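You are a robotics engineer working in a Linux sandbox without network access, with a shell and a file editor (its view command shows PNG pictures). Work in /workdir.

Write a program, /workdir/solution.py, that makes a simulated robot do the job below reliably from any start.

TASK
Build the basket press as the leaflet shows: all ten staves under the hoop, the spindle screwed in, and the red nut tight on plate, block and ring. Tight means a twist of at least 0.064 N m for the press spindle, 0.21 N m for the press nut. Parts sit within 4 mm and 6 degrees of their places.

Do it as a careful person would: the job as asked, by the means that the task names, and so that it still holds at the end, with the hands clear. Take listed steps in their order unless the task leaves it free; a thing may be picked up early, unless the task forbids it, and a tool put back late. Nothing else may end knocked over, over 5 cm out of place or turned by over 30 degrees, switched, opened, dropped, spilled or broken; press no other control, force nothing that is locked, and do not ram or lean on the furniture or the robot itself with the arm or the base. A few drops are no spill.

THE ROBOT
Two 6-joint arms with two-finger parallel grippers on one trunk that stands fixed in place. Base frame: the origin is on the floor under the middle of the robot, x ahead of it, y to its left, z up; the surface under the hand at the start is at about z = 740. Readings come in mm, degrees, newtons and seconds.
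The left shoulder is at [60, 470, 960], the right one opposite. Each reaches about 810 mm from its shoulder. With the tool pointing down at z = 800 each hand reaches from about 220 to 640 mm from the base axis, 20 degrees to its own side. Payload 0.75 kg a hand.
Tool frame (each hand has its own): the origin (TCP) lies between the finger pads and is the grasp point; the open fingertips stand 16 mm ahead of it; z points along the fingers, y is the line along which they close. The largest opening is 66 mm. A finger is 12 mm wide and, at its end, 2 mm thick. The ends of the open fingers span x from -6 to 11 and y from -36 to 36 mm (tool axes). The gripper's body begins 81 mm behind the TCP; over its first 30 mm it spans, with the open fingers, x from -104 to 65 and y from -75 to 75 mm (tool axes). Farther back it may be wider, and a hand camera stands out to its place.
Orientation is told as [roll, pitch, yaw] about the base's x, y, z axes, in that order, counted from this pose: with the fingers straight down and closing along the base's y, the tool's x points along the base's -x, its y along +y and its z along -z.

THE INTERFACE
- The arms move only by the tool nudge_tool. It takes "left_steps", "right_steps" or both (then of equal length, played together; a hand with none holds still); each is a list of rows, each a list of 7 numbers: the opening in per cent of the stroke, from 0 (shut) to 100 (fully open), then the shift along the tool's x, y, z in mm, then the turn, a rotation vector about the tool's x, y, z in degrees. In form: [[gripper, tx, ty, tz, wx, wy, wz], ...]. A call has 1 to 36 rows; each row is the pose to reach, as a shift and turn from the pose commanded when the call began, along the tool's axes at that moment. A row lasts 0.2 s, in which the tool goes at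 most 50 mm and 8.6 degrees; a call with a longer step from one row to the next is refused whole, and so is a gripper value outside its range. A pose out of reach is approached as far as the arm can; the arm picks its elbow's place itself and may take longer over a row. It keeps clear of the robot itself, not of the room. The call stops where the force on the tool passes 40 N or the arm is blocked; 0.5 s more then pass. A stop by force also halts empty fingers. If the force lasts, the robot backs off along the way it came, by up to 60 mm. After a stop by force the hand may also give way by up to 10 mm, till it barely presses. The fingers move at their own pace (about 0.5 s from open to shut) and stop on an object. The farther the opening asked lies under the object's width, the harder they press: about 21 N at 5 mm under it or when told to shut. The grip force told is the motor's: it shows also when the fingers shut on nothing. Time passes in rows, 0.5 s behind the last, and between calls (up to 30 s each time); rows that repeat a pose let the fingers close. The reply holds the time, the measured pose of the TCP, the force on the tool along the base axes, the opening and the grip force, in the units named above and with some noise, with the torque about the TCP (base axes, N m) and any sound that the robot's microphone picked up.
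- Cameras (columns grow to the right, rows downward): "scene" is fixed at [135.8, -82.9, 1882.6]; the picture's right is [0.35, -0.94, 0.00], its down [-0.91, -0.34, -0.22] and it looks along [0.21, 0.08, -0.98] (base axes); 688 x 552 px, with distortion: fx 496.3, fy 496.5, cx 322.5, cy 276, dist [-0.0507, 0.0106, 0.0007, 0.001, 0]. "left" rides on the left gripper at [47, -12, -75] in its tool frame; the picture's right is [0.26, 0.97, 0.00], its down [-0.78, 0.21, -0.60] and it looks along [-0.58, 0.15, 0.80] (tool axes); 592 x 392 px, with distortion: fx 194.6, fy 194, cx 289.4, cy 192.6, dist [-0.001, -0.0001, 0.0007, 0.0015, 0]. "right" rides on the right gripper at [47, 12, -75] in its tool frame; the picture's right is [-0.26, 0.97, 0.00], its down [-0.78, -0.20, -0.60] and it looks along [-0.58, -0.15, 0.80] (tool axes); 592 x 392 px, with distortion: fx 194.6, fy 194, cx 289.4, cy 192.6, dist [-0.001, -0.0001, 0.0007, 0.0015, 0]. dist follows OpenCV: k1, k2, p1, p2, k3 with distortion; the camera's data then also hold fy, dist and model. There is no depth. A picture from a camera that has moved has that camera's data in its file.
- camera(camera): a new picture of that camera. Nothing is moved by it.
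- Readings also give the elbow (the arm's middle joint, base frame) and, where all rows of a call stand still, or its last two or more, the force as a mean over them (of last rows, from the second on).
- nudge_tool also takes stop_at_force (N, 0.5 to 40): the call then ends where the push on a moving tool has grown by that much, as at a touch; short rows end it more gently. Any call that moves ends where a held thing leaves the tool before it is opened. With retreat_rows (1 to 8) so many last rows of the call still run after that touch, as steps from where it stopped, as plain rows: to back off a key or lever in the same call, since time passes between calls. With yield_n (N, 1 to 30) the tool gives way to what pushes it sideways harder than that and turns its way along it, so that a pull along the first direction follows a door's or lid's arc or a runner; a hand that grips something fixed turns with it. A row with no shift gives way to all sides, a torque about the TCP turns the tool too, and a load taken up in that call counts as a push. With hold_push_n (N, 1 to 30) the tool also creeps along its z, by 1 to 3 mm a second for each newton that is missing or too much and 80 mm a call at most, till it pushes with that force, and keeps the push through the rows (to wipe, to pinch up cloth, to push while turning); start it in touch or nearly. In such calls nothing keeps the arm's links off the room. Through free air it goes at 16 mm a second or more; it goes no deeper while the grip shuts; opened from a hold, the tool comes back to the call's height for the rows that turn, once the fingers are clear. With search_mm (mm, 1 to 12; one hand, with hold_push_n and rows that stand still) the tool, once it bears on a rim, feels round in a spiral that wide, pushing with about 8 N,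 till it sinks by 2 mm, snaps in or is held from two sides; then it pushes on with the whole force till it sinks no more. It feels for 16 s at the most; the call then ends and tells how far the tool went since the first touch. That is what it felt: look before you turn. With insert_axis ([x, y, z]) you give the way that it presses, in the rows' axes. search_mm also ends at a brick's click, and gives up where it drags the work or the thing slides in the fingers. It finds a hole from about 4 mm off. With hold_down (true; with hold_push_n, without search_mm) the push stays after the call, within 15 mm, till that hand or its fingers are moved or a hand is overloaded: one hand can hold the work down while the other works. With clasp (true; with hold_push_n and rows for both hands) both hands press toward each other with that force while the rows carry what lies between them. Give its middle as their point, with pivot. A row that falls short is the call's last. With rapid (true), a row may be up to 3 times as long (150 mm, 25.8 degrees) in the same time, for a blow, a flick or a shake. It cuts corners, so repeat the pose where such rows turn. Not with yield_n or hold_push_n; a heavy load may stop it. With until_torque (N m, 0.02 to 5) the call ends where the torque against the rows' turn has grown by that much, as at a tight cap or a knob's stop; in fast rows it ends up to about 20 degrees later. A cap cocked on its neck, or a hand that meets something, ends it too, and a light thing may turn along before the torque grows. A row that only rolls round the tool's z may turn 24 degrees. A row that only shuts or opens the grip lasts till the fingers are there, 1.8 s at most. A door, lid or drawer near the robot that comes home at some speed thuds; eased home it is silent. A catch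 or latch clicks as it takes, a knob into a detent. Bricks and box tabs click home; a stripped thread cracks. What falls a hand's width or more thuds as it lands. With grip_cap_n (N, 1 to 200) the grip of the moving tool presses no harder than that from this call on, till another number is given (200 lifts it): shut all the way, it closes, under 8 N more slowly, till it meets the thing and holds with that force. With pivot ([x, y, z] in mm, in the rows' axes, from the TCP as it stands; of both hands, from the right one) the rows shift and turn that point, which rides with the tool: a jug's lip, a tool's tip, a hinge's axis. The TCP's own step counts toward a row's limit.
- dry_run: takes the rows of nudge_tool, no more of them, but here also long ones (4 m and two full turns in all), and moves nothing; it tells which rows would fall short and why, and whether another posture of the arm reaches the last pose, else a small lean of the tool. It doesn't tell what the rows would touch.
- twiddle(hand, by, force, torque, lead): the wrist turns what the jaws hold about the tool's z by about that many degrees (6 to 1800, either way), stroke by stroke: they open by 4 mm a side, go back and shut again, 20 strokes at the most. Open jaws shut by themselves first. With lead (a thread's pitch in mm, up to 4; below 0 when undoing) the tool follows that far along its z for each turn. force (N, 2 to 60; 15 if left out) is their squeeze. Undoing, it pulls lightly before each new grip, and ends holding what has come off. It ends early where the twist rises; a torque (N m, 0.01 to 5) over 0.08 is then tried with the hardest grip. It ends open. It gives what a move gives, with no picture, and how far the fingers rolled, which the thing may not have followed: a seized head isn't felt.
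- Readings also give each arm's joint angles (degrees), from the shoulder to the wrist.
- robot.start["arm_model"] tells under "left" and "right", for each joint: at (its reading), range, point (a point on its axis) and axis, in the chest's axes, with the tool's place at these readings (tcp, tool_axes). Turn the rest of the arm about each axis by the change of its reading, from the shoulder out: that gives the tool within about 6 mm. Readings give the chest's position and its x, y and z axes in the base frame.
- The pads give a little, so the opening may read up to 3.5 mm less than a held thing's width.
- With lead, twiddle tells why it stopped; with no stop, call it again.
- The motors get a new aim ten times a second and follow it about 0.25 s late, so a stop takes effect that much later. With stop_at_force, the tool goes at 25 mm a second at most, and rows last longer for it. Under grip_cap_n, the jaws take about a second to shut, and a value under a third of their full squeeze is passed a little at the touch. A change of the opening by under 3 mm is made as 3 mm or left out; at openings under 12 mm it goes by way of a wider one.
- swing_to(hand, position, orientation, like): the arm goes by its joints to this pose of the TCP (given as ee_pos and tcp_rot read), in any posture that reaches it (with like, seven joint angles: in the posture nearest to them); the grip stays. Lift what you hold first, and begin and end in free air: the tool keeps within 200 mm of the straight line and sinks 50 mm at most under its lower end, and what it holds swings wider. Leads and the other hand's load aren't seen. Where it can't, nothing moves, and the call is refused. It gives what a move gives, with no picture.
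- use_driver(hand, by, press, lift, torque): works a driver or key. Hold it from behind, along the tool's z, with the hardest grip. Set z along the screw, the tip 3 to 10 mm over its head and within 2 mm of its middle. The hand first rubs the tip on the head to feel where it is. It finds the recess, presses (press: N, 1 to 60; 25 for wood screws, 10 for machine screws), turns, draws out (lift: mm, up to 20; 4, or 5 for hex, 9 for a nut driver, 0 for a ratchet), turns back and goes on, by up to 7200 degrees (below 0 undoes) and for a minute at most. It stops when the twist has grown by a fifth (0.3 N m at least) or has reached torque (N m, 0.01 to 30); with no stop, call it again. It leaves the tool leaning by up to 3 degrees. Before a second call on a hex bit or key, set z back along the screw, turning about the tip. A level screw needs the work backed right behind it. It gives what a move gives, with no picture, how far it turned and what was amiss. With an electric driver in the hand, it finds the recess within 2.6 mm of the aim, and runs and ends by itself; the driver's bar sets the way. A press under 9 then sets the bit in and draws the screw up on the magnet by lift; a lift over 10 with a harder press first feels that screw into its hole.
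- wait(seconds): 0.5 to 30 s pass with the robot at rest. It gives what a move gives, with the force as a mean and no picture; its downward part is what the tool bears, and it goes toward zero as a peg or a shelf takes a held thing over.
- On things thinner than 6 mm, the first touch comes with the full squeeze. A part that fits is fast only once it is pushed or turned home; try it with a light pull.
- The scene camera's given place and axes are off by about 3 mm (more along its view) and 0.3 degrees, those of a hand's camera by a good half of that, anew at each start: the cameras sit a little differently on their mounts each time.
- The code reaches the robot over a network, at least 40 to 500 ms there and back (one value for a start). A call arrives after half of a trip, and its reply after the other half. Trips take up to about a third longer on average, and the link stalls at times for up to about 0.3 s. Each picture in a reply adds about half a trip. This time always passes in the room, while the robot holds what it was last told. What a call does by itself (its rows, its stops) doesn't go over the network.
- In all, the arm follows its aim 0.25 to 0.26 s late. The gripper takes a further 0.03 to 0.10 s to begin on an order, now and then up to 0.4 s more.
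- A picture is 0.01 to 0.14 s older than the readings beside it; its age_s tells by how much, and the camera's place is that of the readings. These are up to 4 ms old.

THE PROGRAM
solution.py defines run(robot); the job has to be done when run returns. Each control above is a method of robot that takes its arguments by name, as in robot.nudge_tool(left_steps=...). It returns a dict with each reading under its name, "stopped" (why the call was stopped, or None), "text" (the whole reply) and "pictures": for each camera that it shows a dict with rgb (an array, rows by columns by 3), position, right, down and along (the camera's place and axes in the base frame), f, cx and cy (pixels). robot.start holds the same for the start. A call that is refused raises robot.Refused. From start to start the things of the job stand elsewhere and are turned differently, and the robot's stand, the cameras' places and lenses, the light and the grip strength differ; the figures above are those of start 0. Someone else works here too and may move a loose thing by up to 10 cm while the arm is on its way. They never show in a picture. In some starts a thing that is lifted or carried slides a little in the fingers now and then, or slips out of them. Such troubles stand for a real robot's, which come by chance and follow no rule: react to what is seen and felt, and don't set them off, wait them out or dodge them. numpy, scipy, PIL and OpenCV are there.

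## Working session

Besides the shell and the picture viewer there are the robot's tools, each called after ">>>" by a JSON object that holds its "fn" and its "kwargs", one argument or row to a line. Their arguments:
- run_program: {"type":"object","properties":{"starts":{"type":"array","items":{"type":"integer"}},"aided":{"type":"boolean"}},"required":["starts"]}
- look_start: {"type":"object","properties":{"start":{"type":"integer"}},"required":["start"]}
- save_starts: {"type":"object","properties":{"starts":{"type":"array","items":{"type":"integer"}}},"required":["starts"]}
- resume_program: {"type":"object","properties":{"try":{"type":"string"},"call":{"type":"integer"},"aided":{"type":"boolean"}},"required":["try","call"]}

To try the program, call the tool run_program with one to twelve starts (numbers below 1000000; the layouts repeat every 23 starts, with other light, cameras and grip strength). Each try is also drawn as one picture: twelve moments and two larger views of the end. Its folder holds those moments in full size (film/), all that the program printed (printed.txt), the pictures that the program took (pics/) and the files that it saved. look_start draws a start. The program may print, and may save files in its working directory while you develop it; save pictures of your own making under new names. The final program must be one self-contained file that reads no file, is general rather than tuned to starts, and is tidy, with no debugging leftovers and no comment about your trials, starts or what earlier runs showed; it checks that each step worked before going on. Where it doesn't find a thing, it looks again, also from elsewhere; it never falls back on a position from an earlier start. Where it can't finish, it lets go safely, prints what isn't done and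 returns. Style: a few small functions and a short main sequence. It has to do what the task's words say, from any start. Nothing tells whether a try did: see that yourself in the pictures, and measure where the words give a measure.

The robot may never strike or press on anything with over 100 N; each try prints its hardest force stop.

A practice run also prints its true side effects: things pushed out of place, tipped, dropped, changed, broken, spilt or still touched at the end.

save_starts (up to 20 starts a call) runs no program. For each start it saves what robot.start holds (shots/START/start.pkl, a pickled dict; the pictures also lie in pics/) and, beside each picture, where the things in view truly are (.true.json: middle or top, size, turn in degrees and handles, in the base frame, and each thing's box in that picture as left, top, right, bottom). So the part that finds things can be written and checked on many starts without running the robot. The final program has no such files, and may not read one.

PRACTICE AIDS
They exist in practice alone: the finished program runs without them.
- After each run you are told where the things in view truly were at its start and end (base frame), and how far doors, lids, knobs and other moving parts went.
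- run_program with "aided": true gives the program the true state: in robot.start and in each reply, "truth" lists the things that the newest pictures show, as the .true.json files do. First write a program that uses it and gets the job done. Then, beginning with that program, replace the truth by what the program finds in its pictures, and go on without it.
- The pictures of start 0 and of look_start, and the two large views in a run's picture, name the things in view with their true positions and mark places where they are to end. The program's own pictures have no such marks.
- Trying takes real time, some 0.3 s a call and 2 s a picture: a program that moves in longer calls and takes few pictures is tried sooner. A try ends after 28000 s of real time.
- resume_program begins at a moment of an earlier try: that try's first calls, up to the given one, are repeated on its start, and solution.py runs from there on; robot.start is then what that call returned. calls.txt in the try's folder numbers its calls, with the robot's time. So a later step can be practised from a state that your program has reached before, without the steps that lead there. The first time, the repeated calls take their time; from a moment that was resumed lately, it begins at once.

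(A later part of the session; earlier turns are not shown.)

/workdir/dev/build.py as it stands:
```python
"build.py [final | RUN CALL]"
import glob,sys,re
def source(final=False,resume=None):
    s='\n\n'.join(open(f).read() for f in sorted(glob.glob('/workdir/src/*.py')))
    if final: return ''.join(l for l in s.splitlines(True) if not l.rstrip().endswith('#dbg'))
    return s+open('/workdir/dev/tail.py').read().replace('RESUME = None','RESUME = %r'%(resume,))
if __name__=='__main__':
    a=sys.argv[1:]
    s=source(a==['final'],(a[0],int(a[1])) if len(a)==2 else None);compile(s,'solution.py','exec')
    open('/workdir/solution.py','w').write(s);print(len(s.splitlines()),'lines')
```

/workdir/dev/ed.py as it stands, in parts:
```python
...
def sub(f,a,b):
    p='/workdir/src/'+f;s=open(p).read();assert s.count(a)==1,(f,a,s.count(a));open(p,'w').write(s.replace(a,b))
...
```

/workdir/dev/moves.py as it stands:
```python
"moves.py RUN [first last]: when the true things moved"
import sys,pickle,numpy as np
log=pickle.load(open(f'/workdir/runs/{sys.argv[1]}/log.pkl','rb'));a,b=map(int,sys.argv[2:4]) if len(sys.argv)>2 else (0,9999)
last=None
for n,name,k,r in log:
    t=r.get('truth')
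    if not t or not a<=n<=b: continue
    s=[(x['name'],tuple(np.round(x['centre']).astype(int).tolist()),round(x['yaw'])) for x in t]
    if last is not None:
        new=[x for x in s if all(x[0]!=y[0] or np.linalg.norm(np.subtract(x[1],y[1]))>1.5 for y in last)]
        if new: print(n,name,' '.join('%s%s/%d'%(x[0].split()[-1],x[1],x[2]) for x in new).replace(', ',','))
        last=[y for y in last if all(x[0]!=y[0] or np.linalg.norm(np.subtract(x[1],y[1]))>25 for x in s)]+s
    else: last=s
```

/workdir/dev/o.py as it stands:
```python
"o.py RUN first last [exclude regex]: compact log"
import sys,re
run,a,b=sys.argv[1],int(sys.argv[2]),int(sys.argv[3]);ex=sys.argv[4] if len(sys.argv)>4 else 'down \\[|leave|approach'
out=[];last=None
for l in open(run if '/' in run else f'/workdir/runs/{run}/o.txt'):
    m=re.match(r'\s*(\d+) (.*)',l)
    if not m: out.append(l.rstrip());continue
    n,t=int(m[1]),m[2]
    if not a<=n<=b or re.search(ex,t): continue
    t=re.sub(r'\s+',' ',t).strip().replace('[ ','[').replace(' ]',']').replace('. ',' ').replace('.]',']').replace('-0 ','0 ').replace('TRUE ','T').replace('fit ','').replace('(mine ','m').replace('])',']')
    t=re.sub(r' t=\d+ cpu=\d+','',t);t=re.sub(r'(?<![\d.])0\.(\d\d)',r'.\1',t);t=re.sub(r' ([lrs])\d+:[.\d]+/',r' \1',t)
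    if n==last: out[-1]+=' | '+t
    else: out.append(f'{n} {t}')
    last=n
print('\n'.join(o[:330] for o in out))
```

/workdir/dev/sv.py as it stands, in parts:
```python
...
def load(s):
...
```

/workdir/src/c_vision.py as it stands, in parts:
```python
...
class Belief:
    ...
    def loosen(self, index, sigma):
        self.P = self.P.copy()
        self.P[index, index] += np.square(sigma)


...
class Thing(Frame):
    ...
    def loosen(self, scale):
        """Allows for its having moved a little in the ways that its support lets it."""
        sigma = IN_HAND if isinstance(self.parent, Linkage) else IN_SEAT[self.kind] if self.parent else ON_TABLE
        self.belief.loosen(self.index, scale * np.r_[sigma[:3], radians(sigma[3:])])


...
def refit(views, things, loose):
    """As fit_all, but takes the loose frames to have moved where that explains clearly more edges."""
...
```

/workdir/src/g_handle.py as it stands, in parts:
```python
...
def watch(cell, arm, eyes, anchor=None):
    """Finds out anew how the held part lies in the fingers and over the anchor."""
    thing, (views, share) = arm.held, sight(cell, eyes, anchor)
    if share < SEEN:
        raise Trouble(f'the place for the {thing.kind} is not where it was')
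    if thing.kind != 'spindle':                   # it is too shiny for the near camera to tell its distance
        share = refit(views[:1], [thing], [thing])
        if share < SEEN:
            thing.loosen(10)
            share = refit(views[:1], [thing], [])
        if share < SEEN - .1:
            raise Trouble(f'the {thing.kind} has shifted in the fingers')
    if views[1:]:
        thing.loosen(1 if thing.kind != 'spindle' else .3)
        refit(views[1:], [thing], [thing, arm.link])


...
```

```bash
cd /workdir; grep -nE "TROUBLE|plan|approach|height|POCKET|REPLY" runs/034_start28/o.txt | sed -E 's/ +/ /g' | cut -c1-170 | head -50; python3 dev/o.py 034_start28 352 362 'zzz'
```

```text
38: 49 POCKET 0 t=185 cpu=50
39: 49 plan stave L9/w10/t50/z104/d0 to [636.6 18.4 782.2] t=185 cpu=55
40: 50 approach left [ 0. 0. 50.]
47: 64 approach left [ 0. 0. 12.]
81: 106 height -0.6 owed 4.7 TRUE [643. 18. 832.] yaw -55 tilt 2 (mine [-3.7 0.4 -0.4])
86: 111 plan stave R38/w30/t60/z99/d0 to seat t=280 cpu=61
87: 115 approach right [ 0. 0. 50.]
94: 132 approach right [ 0. 0. 12.]
126: 168 height 12.8 owed 9.5 TRUE [644. -13. 850.] yaw -89 tilt 2 (mine [10.1 -2.4 -4.9])
151: 200 height 15.5 owed 10.4 TRUE [648. -14. 850.] yaw -90 tilt 1 (mine [ 0.8 -0.9 -2.2])
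179: 236 height 12.8 owed 10.5 TRUE [648. -14. 850.] yaw -85 tilt 2 (mine [10. -2.6 -5. ])
192: 251 height 13.1 owed 9.6 TRUE [643. -13. 850.] yaw -81 tilt 1 (mine [10.4 -2.6 -4.7])
223: 290 height 15.4 owed 11.0 TRUE [651. -14. 847.] yaw -80 tilt 2 (mine [ 7.6 -2.7 0.5])
224: 292 TROUBLE the stave does not go into its place t=481 cpu=72
225: 292 approach right [ 0. 0. 12.]
257: 331 height 10.5 owed 10.7 TRUE [650. -14. 848.] yaw -77 tilt 3 (mine [-0.3 0.4 -5.3])
352 base 1 .82* r50 l165 | stave 1 .77* r90 | stave 1 .64* .58 l33 | align [1.4 -1.2 -2.8 -0.2 -0.9 0] T[650 -16 857] yaw -78 tilt 1 m[-3.3 1 -4.6]
356 down [-2.5 -1.8 16.4] 0.0 [4.2 3.4 -1.4]
357 down [-1.5 -1.3 15.5] 4.1 [4.8 5.4 1.5]
358 down [-1.3 -1.1 15.6] 9.2 [-0.3 0.2 -0.1]
```

```bash
cd /workdir; cat dev/ed.py; python3 - <<'E'
import sys;sys.path.insert(0,'dev')
from ed import *
sub('g_handle.py','''        thing.loosen(1 if thing.kind != 'spindle' else .3)
        refit(views[1:], [thing], [thing, arm.link])''','''        thing.loosen(1 if thing.kind != 'spindle' else .3)
        refit(views[1:], [thing], [thing] * (thing.kind == 'spindle'))''')
E
python3 dev/build.py
```

```text
import re
def sub(f,a,b):
    p='/workdir/src/'+f;s=open(p).read();assert s.count(a)==1,(f,a,s.count(a));open(p,'w').write(s.replace(a,b))
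def cut(f,start,end,new):
    p='/workdir/src/'+f;s=open(p).read();i=s.index(start);j=s.index(end,i) if end else len(s);open(p,'w').write(s[:i]+new+s[j:])
1941 lines
```

>>> {"fn": "run_program", "kwargs": {
  "starts": [24,25,26,27,29,30,32,39],
  "aided": true
}}

```text
start 24: the program ran to its end; ended at 1970 s after 1128 calls; force stops 1, the hardest at 42 N; side effects: none; picture: runs/035_start24/film.png
truly, at the start (base frame, mm): oak stave middle [462.0, 387.0, 800.0], turned -60.0 degrees; oak stave middle [483.0, 350.0, 800.0], turned -60.0 degrees; oak stave middle [503.0, 314.0, 800.0], turned -60.0 degrees; oak stave middle [524.0, 277.0, 800.0], turned -60.0 degrees; oak stave middle [545.0, 241.0, 800.0], turned -60.0 degrees; oak stave middle [532.0, 426.0, 800.0], turned -60.0 degrees; oak stave middle [552.0, 390.0, 800.0], turned -60.0 degrees; oak stave middle [573.0, 353.0, 800.0], turned -60.0 degrees; oak stave middle [594.0, 316.0, 800.0], turned -60.0 degrees; oak stave middle [614.0, 280.0, 800.0], turned -60.0 degrees; basket hoop middle [346.0, 71.0, 749.0], turned 171.0 degrees; press plate middle [565.0, -136.0, 784.0], turned 108.0 degrees; pressure block middle [615.0, -381.0, 751.0], turned -93.0 degrees; thrust ring middle [394.0, -144.0, 745.0], turned -20.0 degrees; press spindle middle [474.0, -316.0, 819.0], turned -107.0 degrees; press nut middle [361.0, 287.0, 753.0], turned 163.0 degrees
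truly, at the end (base frame, mm): oak stave middle [527.0, 89.0, 832.0], turned -162.0 degrees; oak stave middle [499.0, 68.0, 832.0], turned 54.0 degrees; oak stave middle [488.0, 35.0, 832.0], turned -90.0 degrees; oak stave middle [499.0, 1.0, 832.0], turned -54.0 degrees; oak stave middle [591.0, 1.0, 832.0], turned -126.0 degrees; oak stave middle [591.0, 69.0, 832.0], turned 124.0 degrees; oak stave middle [563.0, 90.0, 832.0], turned 162.0 degrees; oak stave middle [527.0, -20.0, 832.0], turned -18.0 degrees; oak stave middle [563.0, -20.0, 832.0], turned -162.0 degrees; oak stave middle [602.0, 35.0, 832.0], turned -90.0 degrees; basket hoop middle [543.0, 35.0, 876.0], turned -59.0 degrees; press plate middle [545.0, 35.0, 826.0], turned -174.0 degrees; pressure block middle [545.0, 36.0, 881.0], turned -3.0 degrees; thrust ring middle [545.0, 35.0, 897.0], turned 72.0 degrees; press nut middle [545.0, 35.0, 915.0], turned -132.0 degrees; pressure gauge middle [468.0, 520.0, 790.0], turned -90.0 degrees
Trying again: the stave is not in its place.
Trying again: the left arm stopped: stopped in row 5 (left hand): the force on the tool passed its limit at 42 N (the readings are from after the stop); the commanded pose is now the measured one.
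The press is built.

start 25: the program ran to its end; ended at 1410 s after 726 calls; force stops 0; side effects: none; picture: runs/035_start25/film.png
truly, at the start (base frame, mm): oak stave middle [505.0, 367.0, 800.0], turned -89.0 degrees; oak stave middle [506.0, 325.0, 800.0], turned -89.0 degrees; oak stave middle [506.0, 283.0, 800.0], turned -89.0 degrees; oak stave middle [507.0, 241.0, 800.0], turned -89.0 degrees; oak stave middle [507.0, 199.0, 800.0], turned -89.0 degrees; oak stave middle [585.0, 368.0, 800.0], turned -89.0 degrees; oak stave middle [586.0, 326.0, 800.0], turned -89.0 degrees; oak stave middle [586.0, 284.0, 800.0], turned -89.0 degrees; oak stave middle [587.0, 242.0, 800.0], turned -89.0 degrees; oak stave middle [587.0, 200.0, 800.0], turned -89.0 degrees; basket hoop middle [454.0, -169.0, 749.0], turned 21.0 degrees; press plate middle [629.0, -130.0, 784.0], turned -97.0 degrees; pressure block middle [697.0, -254.0, 751.0], turned 116.0 degrees; thrust ring middle [368.0, -310.0, 745.0], turned -49.0 degrees; press spindle middle [580.0, -358.0, 819.0], turned -120.0 degrees; press nut middle [361.0, 90.0, 753.0], turned 173.0 degrees
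truly, at the end (base frame, mm): oak stave middle [589.0, 3.0, 832.0], turned 54.0 degrees; oak stave middle [589.0, 67.0, 832.0], turned 126.0 degrees; oak stave middle [499.0, 69.0, 832.0], turned -126.0 degrees; oak stave middle [528.0, 87.0, 832.0], turned -162.0 degrees; oak stave middle [563.0, 89.0, 832.0], turned 161.0 degrees; oak stave middle [562.0, -19.0, 832.0], turned 18.0 degrees; oak stave middle [527.0, -20.0, 832.0], turned -18.0 degrees; oak stave middle [486.0, 35.0, 832.0], turned -90.0 degrees; oak stave middle [499.0, 2.0, 832.0], turned -54.0 degrees; oak stave middle [599.0, 35.0, 832.0], turned -90.0 degrees; basket hoop middle [540.0, 35.0, 876.0], turned 95.0 degrees; press plate middle [629.0, -130.0, 784.0], turned -97.0 degrees; pressure block middle [697.0, -254.0, 751.0], turned 116.0 degrees; thrust ring middle [368.0, -310.0, 745.0], turned -49.0 degrees; press spindle middle [539.0, 37.0, 838.0], turned 130.0 degrees; press nut middle [361.0, 90.0, 753.0], turned 173.0 degrees
Trying again: the spindle is not in its place.
Trying again: the fingers missed the spindle.
Trying again: the fingers missed the spindle.
Trying again: the fingers missed the spindle.
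Stopped: neither hand can bring the spindle to its place.
Not done: starting the spindle, screwing the spindle in, the plate, the block, the ring, starting the nut, tightening the nut

start 26: the program ran to its end; ended at 1888 s after 1031 calls; force stops 1, the hardest at 40 N; side effects: none; picture: runs/035_start26/film.png
truly, at the start (base frame, mm): oak stave middle [528.0, 350.0, 800.0], turned -98.0 degrees; oak stave middle [523.0, 308.0, 800.0], turned -98.0 degrees; oak stave middle [517.0, 267.0, 800.0], turned -98.0 degrees; oak stave middle [511.0, 225.0, 800.0], turned -98.0 degrees; oak stave middle [505.0, 183.0, 800.0], turned -98.0 degrees; oak stave middle [608.0, 339.0, 800.0], turned -98.0 degrees; oak stave middle [602.0, 297.0, 800.0], turned -98.0 degrees; oak stave middle [596.0, 256.0, 800.0], turned -98.0 degrees; oak stave middle [590.0, 214.0, 800.0], turned -98.0 degrees; oak stave middle [585.0, 172.0, 800.0], turned -98.0 degrees; basket hoop middle [366.0, -120.0, 749.0], turned 165.0 degrees; press plate middle [562.0, -127.0, 784.0], turned 68.0 degrees; pressure block middle [710.0, -265.0, 751.0], turned 131.0 degrees; thrust ring middle [491.0, -375.0, 745.0], turned -175.0 degrees; press spindle middle [558.0, -246.0, 819.0], turned -119.0 degrees; press nut middle [410.0, 58.0, 753.0], turned 139.0 degrees
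truly, at the end (base frame, mm): oak stave middle [591.0, 1.0, 832.0], turned 54.0 degrees; oak stave middle [592.0, 69.0, 832.0], turned 127.0 degrees; oak stave middle [528.0, 89.0, 832.0], turned -162.0 degrees; oak stave middle [488.0, 35.0, 832.0], turned -90.0 degrees; oak stave middle [499.0, 69.0, 832.0], turned -126.0 degrees; oak stave middle [562.0, -20.0, 832.0], turned -162.0 degrees; oak stave middle [527.0, -20.0, 832.0], turned -18.0 degrees; oak stave middle [499.0, 2.0, 832.0], turned -53.0 degrees; oak stave middle [603.0, 35.0, 832.0], turned -90.0 degrees; basket hoop middle [546.0, 34.0, 876.0], turned -175.0 degrees; press plate middle [545.0, 35.0, 826.0], turned 10.0 degrees; pressure block middle [545.0, 35.0, 881.0], turned 147.0 degrees; thrust ring middle [545.0, 36.0, 897.0], turned -42.0 degrees; press nut middle [545.0, 35.0, 915.0], turned 15.0 degrees
Trying again: the stave is not in its place.
Trying again: the nut is not where it was.
Stopped: the left arm stopped: stopped in row 1 (left hand): the force on the tool passed its limit at 40 N (the readings are from after the stop); the commanded pose is now the measured one.
Not done: tightening the nut

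start 27: the program ran to its end; ended at 883 s after 421 calls; force stops 0; side effects: none; picture: runs/035_start27/film.png
truly, at the start (base frame, mm): oak stave middle [410.0, 440.0, 800.0], turned -88.0 degrees; oak stave middle [411.0, 398.0, 800.0], turned -88.0 degrees; oak stave middle [413.0, 356.0, 800.0], turned -88.0 degrees; oak stave middle [414.0, 314.0, 800.0], turned -88.0 degrees; oak stave middle [415.0, 272.0, 800.0], turned -88.0 degrees; oak stave middle [490.0, 443.0, 800.0], turned -88.0 degrees; oak stave middle [491.0, 401.0, 800.0], turned -88.0 degrees; oak stave middle [493.0, 359.0, 800.0], turned -88.0 degrees; oak stave middle [494.0, 317.0, 800.0], turned -88.0 degrees; oak stave middle [495.0, 275.0, 800.0], turned -88.0 degrees; basket hoop middle [481.0, -135.0, 749.0], turned -89.0 degrees; press plate middle [627.0, -36.0, 784.0], turned -89.0 degrees; thrust ring middle [373.0, -147.0, 745.0], turned 3.0 degrees; press spindle middle [567.0, -308.0, 819.0], turned -81.0 degrees; press nut middle [347.0, 102.0, 753.0], turned -96.0 degrees; pressure gauge middle [468.0, 570.0, 790.0], turned -90.0 degrees
truly, at the end (base frame, mm): oak stave middle [562.0, 31.0, 832.0], turned 18.0 degrees; oak stave middle [527.0, 31.0, 832.0], turned 162.0 degrees; oak stave middle [527.0, 140.0, 832.0], turned -162.0 degrees; oak stave middle [591.0, 119.0, 832.0], turned 126.0 degrees; oak stave middle [602.0, 85.0, 832.0], turned -90.0 degrees; oak stave middle [499.0, 52.0, 832.0], turned 126.0 degrees; oak stave middle [592.0, 51.0, 832.0], turned -126.0 degrees; oak stave middle [562.0, 140.0, 832.0], turned 162.0 degrees; oak stave middle [497.0, 120.0, 832.0], turned 54.0 degrees; basket hoop middle [481.0,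 -135.0, 749.0], turned -89.0 degrees; press plate middle [627.0, -36.0, 784.0], turned -89.0 degrees; pressure block middle [459.0, -299.0, 751.0], turned -10.0 degrees; thrust ring middle [373.0, -147.0, 745.0], turned 3.0 degrees; press spindle middle [567.0, -308.0, 819.0], turned -81.0 degrees; press nut middle [347.0, 102.0, 753.0], turned -96.0 degrees; stave holder middle [439.0, 362.0, 754.0], turned -88.0 degrees
Trying again: the left arm stopped: stopped in row 11 (left hand): the held thing left the tool; the commanded pose is now the measured one.
Stopped: neither hand can bring the stave to its place.
Not done: the other five staves, the hoop, centring the hoop, starting the spindle, screwing the spindle in, the plate, the block, the ring, starting the nut, tightening the nut

start 29: the program ran to its end; ended at 1061 s after 548 calls; force stops 0; side effects: none; picture: runs/035_start29/film.png
truly, at the start (base frame, mm): oak stave middle [578.0, 418.0, 800.0], turned -112.0 degrees; oak stave middle [562.0, 379.0, 800.0], turned -112.0 degrees; oak stave middle [546.0, 340.0, 800.0], turned -112.0 degrees; oak stave middle [531.0, 301.0, 800.0], turned -112.0 degrees; oak stave middle [515.0, 262.0, 800.0], turned -112.0 degrees; oak stave middle [652.0, 389.0, 800.0], turned -112.0 degrees; oak stave middle [636.0, 350.0, 800.0], turned -112.0 degrees; oak stave middle [621.0, 311.0, 800.0], turned -112.0 degrees; oak stave middle [605.0, 272.0, 800.0], turned -112.0 degrees; oak stave middle [589.0, 233.0, 800.0], turned -112.0 degrees; basket hoop middle [363.0, 8.0, 749.0], turned 80.0 degrees; press plate middle [583.0, -101.0, 784.0], turned -105.0 degrees; pressure block middle [434.0, -311.0, 751.0], turned -60.0 degrees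; thrust ring middle [526.0, -234.0, 745.0], turned -64.0 degrees; press spindle middle [579.0, -318.0, 819.0], turned -121.0 degrees; press nut middle [412.0, 213.0, 753.0], turned -21.0 degrees
truly, at the end (base frame, mm): oak stave middle [603.0, 35.0, 832.0], turned 91.0 degrees; oak stave middle [528.0, 90.0, 832.0], turned 18.0 degrees; oak stave middle [592.0, 69.0, 832.0], turned -54.0 degrees; oak stave middle [563.0, 89.0, 832.0], turned -18.0 degrees; oak stave middle [499.0, 69.0, 832.0], turned -126.0 degrees; oak stave middle [647.0, 393.0, 800.0], turned -113.0 degrees; oak stave middle [527.0, -19.0, 832.0], turned 162.0 degrees; oak stave middle [563.0, -20.0, 832.0], turned 18.0 degrees; oak stave middle [499.0, 1.0, 832.0], turned -54.0 degrees; oak stave middle [592.0, 1.0, 832.0], turned -127.0 degrees; basket hoop middle [363.0, 8.0, 749.0], turned 80.0 degrees; press plate middle [583.0, -101.0, 784.0], turned -105.0 degrees; pressure block middle [434.0, -311.0, 751.0], turned -60.0 degrees; thrust ring middle [526.0, -234.0, 745.0], turned -64.0 degrees; press spindle middle [579.0, -318.0, 819.0], turned -121.0 degrees; press nut middle [412.0, 213.0, 753.0], turned -21.0 degrees
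Trying again: the left arm stopped: stopped in row 9 (left hand): the held thing left the tool; the commanded pose is now the measured one.
Stopped: neither hand can bring the stave to its place.
Not done: the other five staves, the hoop, centring the hoop, starting the spindle, screwing the spindle in, the plate, the block, the ring, starting the nut, tightening the nut

start 30: the program ran to its end; ended at 1968 s after 1009 calls; force stops 0; side effects: none; picture: runs/035_start30/film.png
truly, at the start (base frame, mm): oak stave middle [493.0, 403.0, 800.0], turned -88.0 degrees; oak stave middle [495.0, 361.0, 800.0], turned -88.0 degrees; oak stave middle [496.0, 319.0, 800.0], turned -88.0 degrees; oak stave middle [497.0, 277.0, 800.0], turned -88.0 degrees; oak stave middle [499.0, 235.0, 800.0], turned -88.0 degrees; oak stave middle [573.0, 405.0, 800.0], turned -88.0 degrees; oak stave middle [575.0, 363.0, 800.0], turned -88.0 degrees; oak stave middle [576.0, 321.0, 800.0], turned -88.0 degrees; oak stave middle [577.0, 279.0, 800.0], turned -88.0 degrees; oak stave middle [579.0, 237.0, 800.0], turned -88.0 degrees; basket hoop middle [348.0, -131.0, 749.0], turned -174.0 degrees; press plate middle [587.0, -79.0, 784.0], turned 80.0 degrees; pressure block middle [498.0, -213.0, 751.0], turned -59.0 degrees; thrust ring middle [314.0, -266.0, 745.0], turned -2.0 degrees; press spindle middle [640.0, -307.0, 819.0], turned -57.0 degrees; press nut middle [347.0, 124.0, 753.0], turned -109.0 degrees
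truly, at the end (base frame, mm): oak stave middle [527.0, -19.0, 832.0], turned 162.0 degrees; oak stave middle [591.0, 1.0, 832.0], turned 54.0 degrees; oak stave middle [592.0, 69.0, 832.0], turned 126.0 degrees; oak stave middle [527.0, 90.0, 832.0], turned -162.0 degrees; oak stave middle [603.0, 35.0, 832.0], turned -90.0 degrees; oak stave middle [563.0, -19.0, 832.0], turned 18.0 degrees; oak stave middle [563.0, 90.0, 832.0], turned 163.0 degrees; oak stave middle [498.0, 68.0, 832.0], turned -126.0 degrees; oak stave middle [488.0, 35.0, 832.0], turned -91.0 degrees; oak stave middle [501.0, 3.0, 832.0], turned -54.0 degrees; basket hoop middle [547.0, 35.0, 876.0], turned -177.0 degrees; press plate middle [544.0, 35.0, 826.0], turned 86.0 degrees; pressure block middle [545.0, 35.0, 881.0], turned 60.0 degrees; thrust ring middle [545.0, 35.0, 897.0], turned 116.0 degrees; press nut middle [545.0, 35.0, 915.0], turned 21.0 degrees; pressure gauge middle [468.0, 520.0, 790.0], turned -90.0 degrees
Stopped: the left arm stopped: stopped in row 1 (left hand): the arm was blocked (hand on something outside); the commanded pose is now the measured one.
Not done: tightening the nut

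start 32: the program ran to its end; ended at 1512 s after 840 calls; force stops 0; side effects: none; picture: runs/035_start32/film.png
truly, at the start (base frame, mm): oak stave middle [559.0, 413.0, 800.0], turned -100.0 degrees; oak stave middle [552.0, 371.0, 800.0], turned -100.0 degrees; oak stave middle [545.0, 330.0, 800.0], turned -100.0 degrees; oak stave middle [537.0, 289.0, 800.0], turned -100.0 degrees; oak stave middle [530.0, 247.0, 800.0], turned -100.0 degrees; oak stave middle [638.0, 399.0, 800.0], turned -100.0 degrees; oak stave middle [631.0, 357.0, 800.0], turned -100.0 degrees; oak stave middle [623.0, 316.0, 800.0], turned -100.0 degrees; oak stave middle [616.0, 275.0, 800.0], turned -100.0 degrees; oak stave middle [609.0, 233.0, 800.0], turned -100.0 degrees; basket hoop middle [317.0, -43.0, 749.0], turned 76.0 degrees; press plate middle [577.0, -118.0, 784.0], turned 110.0 degrees; pressure block middle [632.0, -424.0, 751.0], turned 170.0 degrees; thrust ring middle [525.0, -259.0, 745.0], turned 130.0 degrees; press spindle middle [682.0, -234.0, 819.0], turned -102.0 degrees; press nut middle [318.0, 161.0, 753.0], turned -3.0 degrees
truly, at the end (base frame, mm): oak stave middle [602.0, 35.0, 832.0], turned 90.0 degrees; oak stave middle [563.0, 89.0, 832.0], turned -18.0 degrees; oak stave middle [592.0, 1.0, 832.0], turned 54.0 degrees; oak stave middle [591.0, 69.0, 832.0], turned 127.0 degrees; oak stave middle [527.0, 89.0, 832.0], turned -162.0 degrees; oak stave middle [499.0, 68.0, 832.0], turned -126.0 degrees; oak stave middle [563.0, -19.0, 832.0], turned 18.0 degrees; oak stave middle [487.0, 35.0, 832.0], turned -90.0 degrees; oak stave middle [499.0, 1.0, 832.0], turned -54.0 degrees; oak stave middle [527.0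, -20.0, 832.0], turned -18.0 degrees; basket hoop middle [545.0, 34.0, 876.0], turned 115.0 degrees; press plate middle [577.0, -118.0, 784.0], turned 110.0 degrees; pressure block middle [632.0, -424.0, 751.0], turned 170.0 degrees; thrust ring middle [525.0, -259.0, 745.0], turned 130.0 degrees; press spindle middle [545.0, 35.0, 854.0], turned -105.0 degrees; press nut middle [318.0, 161.0, 753.0], turned -3.0 degrees
Trying again: the right arm stopped: stopped in row 8 (right hand): the held thing left the tool; the commanded pose is now the measured one.
Stopped: neither hand can bring the spindle to its place.
Not done: starting the spindle, screwing the spindle in, the plate, the block, the ring, starting the nut, tightening the nut

start 39: the program ran to its end; ended at 2478 s after 1171 calls; force stops 1, the hardest at 40 N; side effects: none; picture: runs/035_start39/film.png
truly, at the start (base frame, mm): oak stave middle [531.0, 294.0, 800.0], turned -84.0 degrees; oak stave middle [536.0, 252.0, 800.0], turned -84.0 degrees; oak stave middle [541.0, 210.0, 800.0], turned -84.0 degrees; oak stave middle [545.0, 168.0, 800.0], turned -84.0 degrees; oak stave middle [550.0, 127.0, 800.0], turned -84.0 degrees; oak stave middle [611.0, 302.0, 800.0], turned -84.0 degrees; oak stave middle [615.0, 261.0, 800.0], turned -84.0 degrees; oak stave middle [620.0, 219.0, 800.0], turned -84.0 degrees; oak stave middle [625.0, 177.0, 800.0], turned -84.0 degrees; oak stave middle [629.0, 136.0, 800.0], turned -84.0 degrees; basket hoop middle [349.0, -101.0, 749.0], turned -95.0 degrees; press plate middle [594.0, -206.0, 784.0], turned -31.0 degrees; pressure block middle [392.0, -308.0, 751.0], turned 25.0 degrees; thrust ring middle [691.0, -361.0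, 745.0], turned 154.0 degrees; press spindle middle [590.0, -391.0, 819.0], turned -75.0 degrees; press nut middle [311.0, 94.0, 753.0], turned -74.0 degrees
truly, at the end (base frame, mm): oak stave middle [578.0, 38.0, 832.0], turned -162.0 degrees; oak stave middle [651.0, -15.0, 832.0], turned -91.0 degrees; oak stave middle [640.0, 17.0, 832.0], turned -54.0 degrees; oak stave middle [577.0, -70.0, 832.0], turned -18.0 degrees; oak stave middle [612.0, 38.0, 832.0], turned -18.0 degrees; oak stave middle [538.0, -15.0, 832.0], turned -90.0 degrees; oak stave middle [641.0, -49.0, 832.0], turned -126.0 degrees; oak stave middle [548.0, 19.0, 832.0], turned -126.0 degrees; oak stave middle [613.0, -70.0, 832.0], turned -162.0 degrees; oak stave middle [549.0, -49.0, 832.0], turned -54.0 degrees; basket hoop middle [594.0, -16.0, 876.0], turned 0.0 degrees; press plate middle [594.0, -15.0, 826.0], turned 26.0 degrees; pressure block middle [594.0, -15.0, 881.0], turned 145.0 degrees; thrust ring middle [595.0, -15.0, 897.0], turned -150.0 degrees; press nut middle [595.0, -15.0, 915.0], turned -90.0 degrees; pressure gauge middle [518.0, 470.0, 790.0], turned -90.0 degrees
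Stopped: the right arm stopped: stopped in row 1 (right hand): the force on the tool passed its limit at 40 N (the readings are from after the stop); the commanded pose is now the measured one.
Not done: tightening the nut
```

```bash
cd /workdir; for r in 27 29 32; do echo == $r; n=$(grep -m1 "left the tool" runs/035_start$r/o.txt | awk '{print $1}'); python3 dev/o.py 035_start$r $((n-22)) $((n+8)) 'down \[' | cut -c1-250; python3 dev/moves.py 035_start$r $((n-14)) $((n+30)); done
```

```text
== 27
39 base 19 .63* .77* r458 | calibrated [18.6 54.5 52.2 59.4 67.4 -155] [-1.5 -2.8 -3.6 0 0.5 -0.2] | doubt [1.2 1.7 2.2] 55
40 base 19 .76* r457 | calibrated [18.6 54.5 52.2 59.4 67.4 -155] [0.1 0.1 0 0 0 0] | doubt [1.2 1.7 2.2] 55
41 base 19 .78* r458 | calibrated [18.6 54.5 52.2 59.4 67.4 -155] [0 0 0 0 0 0]
43 STEP the first five staves | POCKET 0 | plan stave L7/w28/t40/z105/d0 to seat
44 approach left [-32.1 -0.9 38.3]
46 rack 11 .84* l519
48 rack 11 .89* l500
50 rack 11 .85* l486
58 gripped 27.4 miss [-0.8 -0.5 -1.1] [-3.5 0.3 3.2]
59 REPLY nudge_tool stopped in row 11 (left hand): the held thing left the tool; the commanded pose is now the measured one [] | TROUBLE the left arm stopped: stopped in row 11 (left hand): the held thing left the tool; the commanded pose is now the 
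64 stave 1 .06* .20* .14 l31 | leave left [0 0 50]
59 nudge_tool stave(496,221,771)/-90
60 nudge_tool stave(497,225,764)/-109
== 29
34 base 19 .61* .57 r467 | calibrated [58.7 19.6 121.4 -121.9 25.3 71.5] [2.7 3.8 0.9 -0.8 0.5 -0.1] | doubt [1.7 2.1 2.8] 53
37 base 19 .49* .51 .53 r483 | calibrated [26.7 53.4 35.6 28.6 78.5 -133.6] [-1.3 0.1 0.4 -0.1 -0.1 -0.1] | doubt [1.7 2.1 2.8] 53
38 base 19 .51* .53 .54 r486 | calibrated [26.7 53.4 35.5 28.7 78.5 -133.5] [-0.8 0.2 0.9 0 -0.1 0.4] | doubt [1.4 1.7 2.1] 53
40 base 19 .62* .64 r334 | calibrated [78.2 49.2 64.5 -64.1 66.7 -143.2] [-3.7 -1 1.7 0.2 -0.7 -0.2]
42 STEP the first five staves | POCKET 0 | plan stave L15/w28/t60/z107/d0 to seat
43 approach left [0 0 50]
46 rack 11 .89* l114
48 rack 11 .93* l241
55 gripped 27.1 miss [-1.8 1.1 -0.7] [-0.7 -0.7 0.3]
56 REPLY nudge_tool stopped in row 9 (left hand): the held thing left the tool; the commanded pose is now the measured one [] | TROUBLE the left arm stopped: stopped in row 9 (left hand): the held thing left the tool; the commanded pose is now the me
57 leave left [0 0 36]
62 stave 1 .32* .35 .33 l46 | leave left [0 0 50]
55 nudge_tool stave(651,387,800)/-112
56 nudge_tool stave(576,418,800)/-112 stave(651,389,800)/-113
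== 32
767 base 12 .75* r332 l278 | spindle 1 .50* .50 .59* l17 | align [4.7 8.1 20.7 2.1 -2.1 -0.3] T[540 37 878] yaw -16 tilt 3 m[-4.6 0.1 2.8]
772 base 12 .76* r344 l270 | spindle 1 .61* .61 l13 | align [-1.7 2 -0.9 2 -2 0.3] T[544 29 857] yaw -15 tilt 3 m[-4.4 0.5 2.2]
777 base 12 .75* r357 l270 | spindle 1 .53* .55 .50 l15 | align [-1 0.5 0.9 1.5 -2 0.3] T[545 30 859] yaw -15 tilt 3 m[-4.4 0 2.1]
785 REPLY nudge_tool stopped in row 8 (right hand): the held thing left the tool; the commanded pose is now the measured one [] | TROUBLE the right arm stopped: stopped in row 8 (right hand): the held thing left the tool; the commanded pose is now th
792 spindle 1 .38* .52* .57 l16
773 nudge_tool spindle(546,30,858)/-15
774 nudge_tool spindle(547,29,859)/-15
775 nudge_tool spindle(545,30,859)/-15
778 nudge_tool spindle(547,31,862)/-15
779 nudge_tool spindle(546,31,859)/-15
780 nudge_tool spindle(544,30,858)/-15
781 nudge_tool spindle(545,31,855)/-17
782 nudge_tool spindle(545,35,855)/-19
792 camera leaflet(798,77,873)/-89
793 nudge_tool gauge(468,520,790)/-90
799 nudge_tool holder(576,325,754)/-99
```

```bash
cd /workdir; cat > dev/rd.py <<'E'
"rd.py RUN first last [name]: readings and the truth of the nearest thing"
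import sys,pickle,numpy as np
log=pickle.load(open(f'/workdir/runs/{sys.argv[1]}/log.pkl','rb'));a,b=map(int,sys.argv[2:4]);nm=sys.argv[4] if len(sys.argv)>4 else ''
for n,name,k,r in log:
    if a<=n<=b and name!='camera' and 'refused' not in r:
        s='left' if 'left_steps' in k else 'right';rows=k.get(s+'_steps',[]);p=np.array(r[s+'_ee_pos'])
        T=[t for t in r.get('truth') or [] if nm in t['name']];t=min(T,key=lambda t:np.linalg.norm(p-t['centre'])) if T else None
        print(n,s[0],len(rows),'t%.0f'%r['time'],p.round().astype(int).tolist(),'w',r[s+'_gripper_width'],'g',r[s+'_finger_force'],'F',np.round(r[s+'_contact_force']).astype(int).tolist(),t and (t['name'].split()[-1],[int(c) for c in t['centre']],int(t['yaw']),t['tilt']),(r['stopped'] or '')[:60])
E
python3 dev/rd.py 035_start27 55 62; python3 dev/rd.py 035_start29 53 58; python3 dev/rd.py 035_start32 781 788 spindle; python3 - <<'E'
import pickle
log=pickle.load(open('/workdir/runs/035_start27/log.pkl','rb'))
print([r['text'] for n,_,_,r in log if n==59][0][:200], '...', [r['text'] for n,_,_,r in log if n==59][0][-300:])
E
```

```text
55 l 3 t187 [490, 278, 863] w 36.0 g 0.0 F [-1, 1, -1] ('stave', [495, 275, 800], -88, 0) 
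56 l 5 t189 [496, 278, 854] w 36.0 g 0.0 F [-4, 1, 2] ('stave', [495, 275, 800], -88, 0) 
57 l 2 t190 [496, 279, 854] w 36.0 g 0.0 F [-1, 0, 1] ('stave', [495, 275, 800], -88, 0) 
58 l 3 t191 [498, 280, 854] w 27.4 g 33.3 F [0, 0, 2] ('stave', [496, 275, 800], -88, 0) 
59 l 11 t194 [495, 282, 878] w 0.0 g 25.9 F [1, -1, -2] ('stave', [494, 317, 800], -88, 0) stopped in row 11 (left hand): the held thing left the tool;
60 l 3 t196 [495, 282, 878] w 10.0 g 0.1 F [1, 0, 0] ('stave', [494, 317, 800], -88, 0) 
61 l 25 t201 [269, 401, 1089] w 10.0 g 0.1 F [0, 0, -2] ('stave', [411, 398, 800], -88, 0) 
62 l 3 t203 [268, 401, 1090] w 66.0 g 0.0 F [-1, 0, -1] ('stave', [411, 398, 800], -88, 0) 
53 l 3 t191 [640, 394, 852] w 36.0 g 0.0 F [-1, 0, 0] ('stave', [652, 389, 800], -112, 0) 
54 l 2 t192 [640, 394, 852] w 36.0 g 0.1 F [-1, 0, 0] ('stave', [652, 389, 800], -112, 0) 
55 l 3 t193 [640, 394, 852] w 27.1 g 21.2 F [-2, 0, 2] ('stave', [651, 387, 800], -112, 1) 
56 l 11 t195 [640, 394, 872] w 0.0 g 16.4 F [0, 1, -2] ('stave', [651, 389, 800], -113, 1) stopped in row 9 (left hand): the held thing left the tool; 
57 l 3 t196 [640, 394, 871] w 10.1 g 0.1 F [-1, 0, 0] ('stave', [651, 390, 800], -113, 0) 
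58 l 3 t198 [639, 395, 904] w 10.1 g 0.0 F [0, 0, -2] ('stave', [651, 390, 800], -113, 0) 
781 r 3 t1348 [544, 25, 921] w 13.0 g 25.5 F [3, 0, -1] ('spindle', [545, 31, 855], -17, 4) 
782 r 3 t1349 [543, 28, 921] w 12.7 g 25.2 F [-9, -8, 1] ('spindle', [545, 35, 855], -19, 0) 
783 r 3 t1350 [543, 28, 921] w 13.0 g 24.9 F [-14, -16, 5] ('spindle', [545, 35, 855], -21, 0) 
784 r 10 t1353 [531, 37, 926] w 13.2 g 25.1 F [-3, -5, -11] ('spindle', [545, 35, 854], -93, 0) 
785 r 9 t1355 [532, 40, 958] w 0.0 g 19.9 F [0, -1, -1] ('spindle', [545, 35, 854], -105, 0) stopped in row 8 (right hand): the held thing left the tool;
786 r 3 t1356 [533, 40, 962] w 9.9 g 0.0 F [-3, -6, -1] ('spindle', [545, 35, 854], -105, 0) 
787 l 23 t1362 [269, 400, 1091] w 65.8 g 0.0 F [2, -1, 1] ('spindle', [545, 35, 854], -105, 0) 
788 r 36 t1369 [353, -361, 1097] w 9.9 g 0.0 F [3, 1, 1] ('spindle', [545, 35, 854], -105, 0) 
time: 194.1
left_ee_pos: [495.3, 281.8, 878.3]
left_tcp_rot: [-4.9, -39.6, 6.2]
left_contact_force: [0.8, -1.0, -1.7]
left_wrist_torque: [-0.05, -0.01, -0.08]
left_gripper_width: 0.0
left_finger_force ... ght_elbow: [-14.0, -495.1, 1256.0]
left joints allow a turn about the tool's z of: [260.0, -90.0]
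chest position: [0.1, -0.0, 960.2]
chest axes: [[1.0, 0.0, 0.0], [0.0, 1.0, 0.0], [0.0, 0.0, 1.0]]
stopped in row 11 (left hand): the held thing left the tool; the commanded pose is now the measured one
```

```bash
cd /workdir; for r in 26 30 39; do echo == $r; n=$(grep "REPLY" runs/035_start$r/o.txt | tail -1| awk '{print $1}'); python3 dev/o.py 035_start$r $((n-12)) $((n+1)) 'down \[' | cut -c1-120; grep crank runs/035_start$r/o.txt; python3 dev/rd.py 035_start$r $((n-5)) $((n)) nut; done
```

```text
== 26
1016 push 165 lag 34 11.7 T[545 35 915] yaw 43 tilt 0 m[-3.3 -2.1 0.3]
1017 push 165 lag 25 10.0 T[545 35 915] yaw 36 tilt 0 m[-3.3 -2.1 0.3]
1018 push 165 lag 24 11.0 T[545 35 915] yaw 35 tilt 0 m[-3.3 -2.1 0.3]
1019 push 165 lag 24 12.2 T[545 35 915] yaw 35 tilt 0 m[-3.3 -2.1 0.3]
1020 push 165 lag 24 13.9 T[545 35 915] yaw 35 tilt 0 m[-3.3 -2.1 0.3]
1021 push 165 lag 23 13.4 T[545 35 915] yaw 34 tilt 0 m[-3.3 -2.1 0.3]
1022 push 165 lag 4 10.3 T[545 35 915] yaw 17 tilt 0 m[-3.3 -2.1 0.3]
1023 push 150 lag 21 4.1 T[545 35 915] yaw 16 tilt 0 m[-3.3 -2.1 0.3]
1024 push 150 lag 22 5.8 T[545 35 915] yaw 16 tilt 0 m[-3.3 -2.1 0.3]
1025 push 150 lag 22 9.4 T[545 35 915] yaw 16 tilt 0 m[-3.3 -2.1 0.3]
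1026 push 150 lag 22 10.7 T[545 35 915] yaw 16 tilt 0 m[-3.3 -2.1 0.3]
1027 push 150 lag 22 11.4 T[545 35 915] yaw 16 tilt 0 m[-3.3 -2.1 0.3]
1028 REPLY nudge_tool stopped in row 1 (left hand): the force on the tool passed its limit at 40 N (the readings are fro
 888 crank left [-42.2  40. ] t=1682 cpu=172
1023 l 3 t1874 [521, 56, 923] w 0.0 g 25.1 F [-13, 9, 4] ('nut', [545, 35, 915], 16, 0) 
1024 l 1 t1875 [521, 55, 922] w 0.0 g 25.1 F [-16, 10, 6] ('nut', [545, 35, 915], 16, 0) 
1025 l 1 t1876 [522, 55, 922] w 0.0 g 25.1 F [-22, 12, 8] ('nut', [545, 35, 915], 16, 0) 
1026 l 1 t1877 [522, 55, 922] w 0.0 g 24.9 F [-28, 17, 9] ('nut', [545, 35, 915], 16, 0) 
1027 l 1 t1878 [522, 56, 922] w 0.0 g 24.9 F [-29, 18, 10] ('nut', [545, 35, 915], 16, 0) 
1028 l 1 t1879 [520, 52, 922] w 0.0 g 0.0 F [1, 0, 1] ('nut', [545, 35, 915], 15, 0) stopped in row 1 (left hand): the force on the tool passed i
== 30
994 push 165 lag 24 5.5 T[545 35 915] yaw 31 tilt 0 m[2.9 -0.2 0.4]
995 push 165 lag 24 7.8 T[545 35 915] yaw 31 tilt 0 m[2.9 -0.2 0.4]
996 push 165 lag 18 8.3 T[545 35 915] yaw 27 tilt 0 m[2.9 -0.2 0.4]
997 push 150 lag 36 3.2 T[545 35 915] yaw 27 tilt 0 m[2.9 -0.2 0.4]
998 push 150 lag 36 3.2 T[545 35 915] yaw 27 tilt 0 m[2.9 -0.2 0.4]
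999 push 150 lag 37 5.4 T[545 35 915] yaw 27 tilt 0 m[2.9 -0.2 0.4]
1000 push 150 lag 37 5.8 T[545 35 915] yaw 26 tilt 0 m[2.9 -0.2 0.4]
1001 push 150 lag 36 8.4 T[545 35 915] yaw 26 tilt 0 m[2.9 -0.2 0.4]
1002 push 150 lag 34 9.4 T[545 35 915] yaw 24 tilt 0 m[2.9 -0.2 0.4]
1003 push 150 lag 34 10.7 T[545 35 915] yaw 23 tilt 0 m[2.9 -0.2 0.4]
1004 push 150 lag 33 12.2 T[545 35 915] yaw 23 tilt 0 m[2.9 -0.2 0.4]
1005 push 150 lag 32 13.2 T[545 35 915] yaw 22 tilt 0 m[2.9 -0.2 0.4]
1006 REPLY nudge_tool stopped in row 1 (left hand): the arm was blocked (hand on something outside); the commanded pose 
 869 crank left [-41.7  40. ] t=1747 cpu=166
1001 l 1 t1953 [523, 55, 915] w 0.0 g 22.5 F [-14, 0, 3] ('nut', [545, 35, 915], 26, 0) 
1002 l 1 t1954 [524, 56, 915] w 0.0 g 22.9 F [-11, -4, 3] ('nut', [545, 35, 915], 24, 0) 
1003 l 1 t1955 [524, 56, 916] w 0.0 g 23.2 F [-12, -4, 1] ('nut', [545, 35, 915], 23, 0) 
1004 l 1 t1956 [525, 56, 916] w 0.0 g 22.6 F [-13, -6, 2] ('nut', [545, 35, 915], 23, 0) 
1005 l 1 t1957 [525, 57, 916] w 0.0 g 22.7 F [-14, -5, 1] ('nut', [545, 35, 915], 22, 0) 
1006 l 1 t1958 [525, 57, 916] w 0.0 g 22.9 F [-4, 1, -1] ('nut', [545, 35, 915], 21, 0) stopped in row 1 (left hand): the arm was blocked (hand on s
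== 39
1156 push 165 lag 35 7.3 T[595 -15 915] yaw -55 tilt 0 m[4.5 -1.4 0.3]
1157 push 165 lag 33 8.8 T[595 -15 915] yaw -57 tilt 0 m[4.5 -1.4 0.3]
1158 push 165 lag 33 9.6 T[595 -15 915] yaw -57 tilt 0 m[4.5 -1.4 0.3]
1159 push 165 lag 27 8.3 T[595 -15 915] yaw -62 tilt 0 m[4.5 -1.4 0.3]
1160 push 165 lag 25 11.1 T[595 -15 915] yaw -64 tilt 0 m[4.5 -1.4 0.3]
1161 push 165 lag 25 10.3 T[595 -15 915] yaw -64 tilt 0 m[4.5 -1.4 0.3]
1162 push 165 lag 24 13.3 T[595 -15 915] yaw -64 tilt 0 m[4.5 -1.4 0.3]
1163 push 165 lag 23 13.3 T[595 -15 915] yaw -65 tilt 0 m[4.5 -1.4 0.3]
1164 push 165 lag 0 7.5 T[595 -15 915] yaw -86 tilt 0 m[4.5 -1.4 0.3]
1165 push 150 lag 16 5.6 T[595 -15 915] yaw -87 tilt 0 m[4.5 -1.4 0.3]
1166 push 135 lag 33 9.2 T[595 -15 915] yaw -87 tilt 0 m[4.5 -1.4 0.3]
1167 push 135 lag 33 11.4 T[595 -15 915] yaw -88 tilt 0 m[4.5 -1.4 0.3]
1168 REPLY nudge_tool stopped in row 1 (right hand): the force on the tool passed its limit at 40 N (the readings are fr
1042 crank right [40. 55.] t=2244 cpu=217
1163 r 1 t2460 [565, -47, 912] w 0.0 g 26.0 F [15, -4, 2] ('nut', [595, -15, 915], -65, 0) 
1164 r 1 t2461 [553, -34, 913] w 0.0 g 25.5 F [11, -3, 2] ('nut', [595, -15, 915], -86, 0) 
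1165 r 3 t2463 [563, -30, 912] w 0.0 g 25.4 F [-11, -12, 4] ('nut', [595, -15, 915], -87, 0) 
1166 r 2 t2464 [567, -29, 911] w 0.0 g 25.7 F [-20, -21, 6] ('nut', [595, -15, 915], -87, 0) 
1167 r 1 t2465 [567, -29, 912] w 0.0 g 25.4 F [-23, -25, 7] ('nut', [595, -15, 915], -88, 0) 
1168 r 1 t2467 [569, -31, 912] w 0.0 g 0.2 F [0, 1, -1] ('nut', [595, -15, 915], -90, 0) stopped in row 1 (right hand): the force on the tool passed 
```

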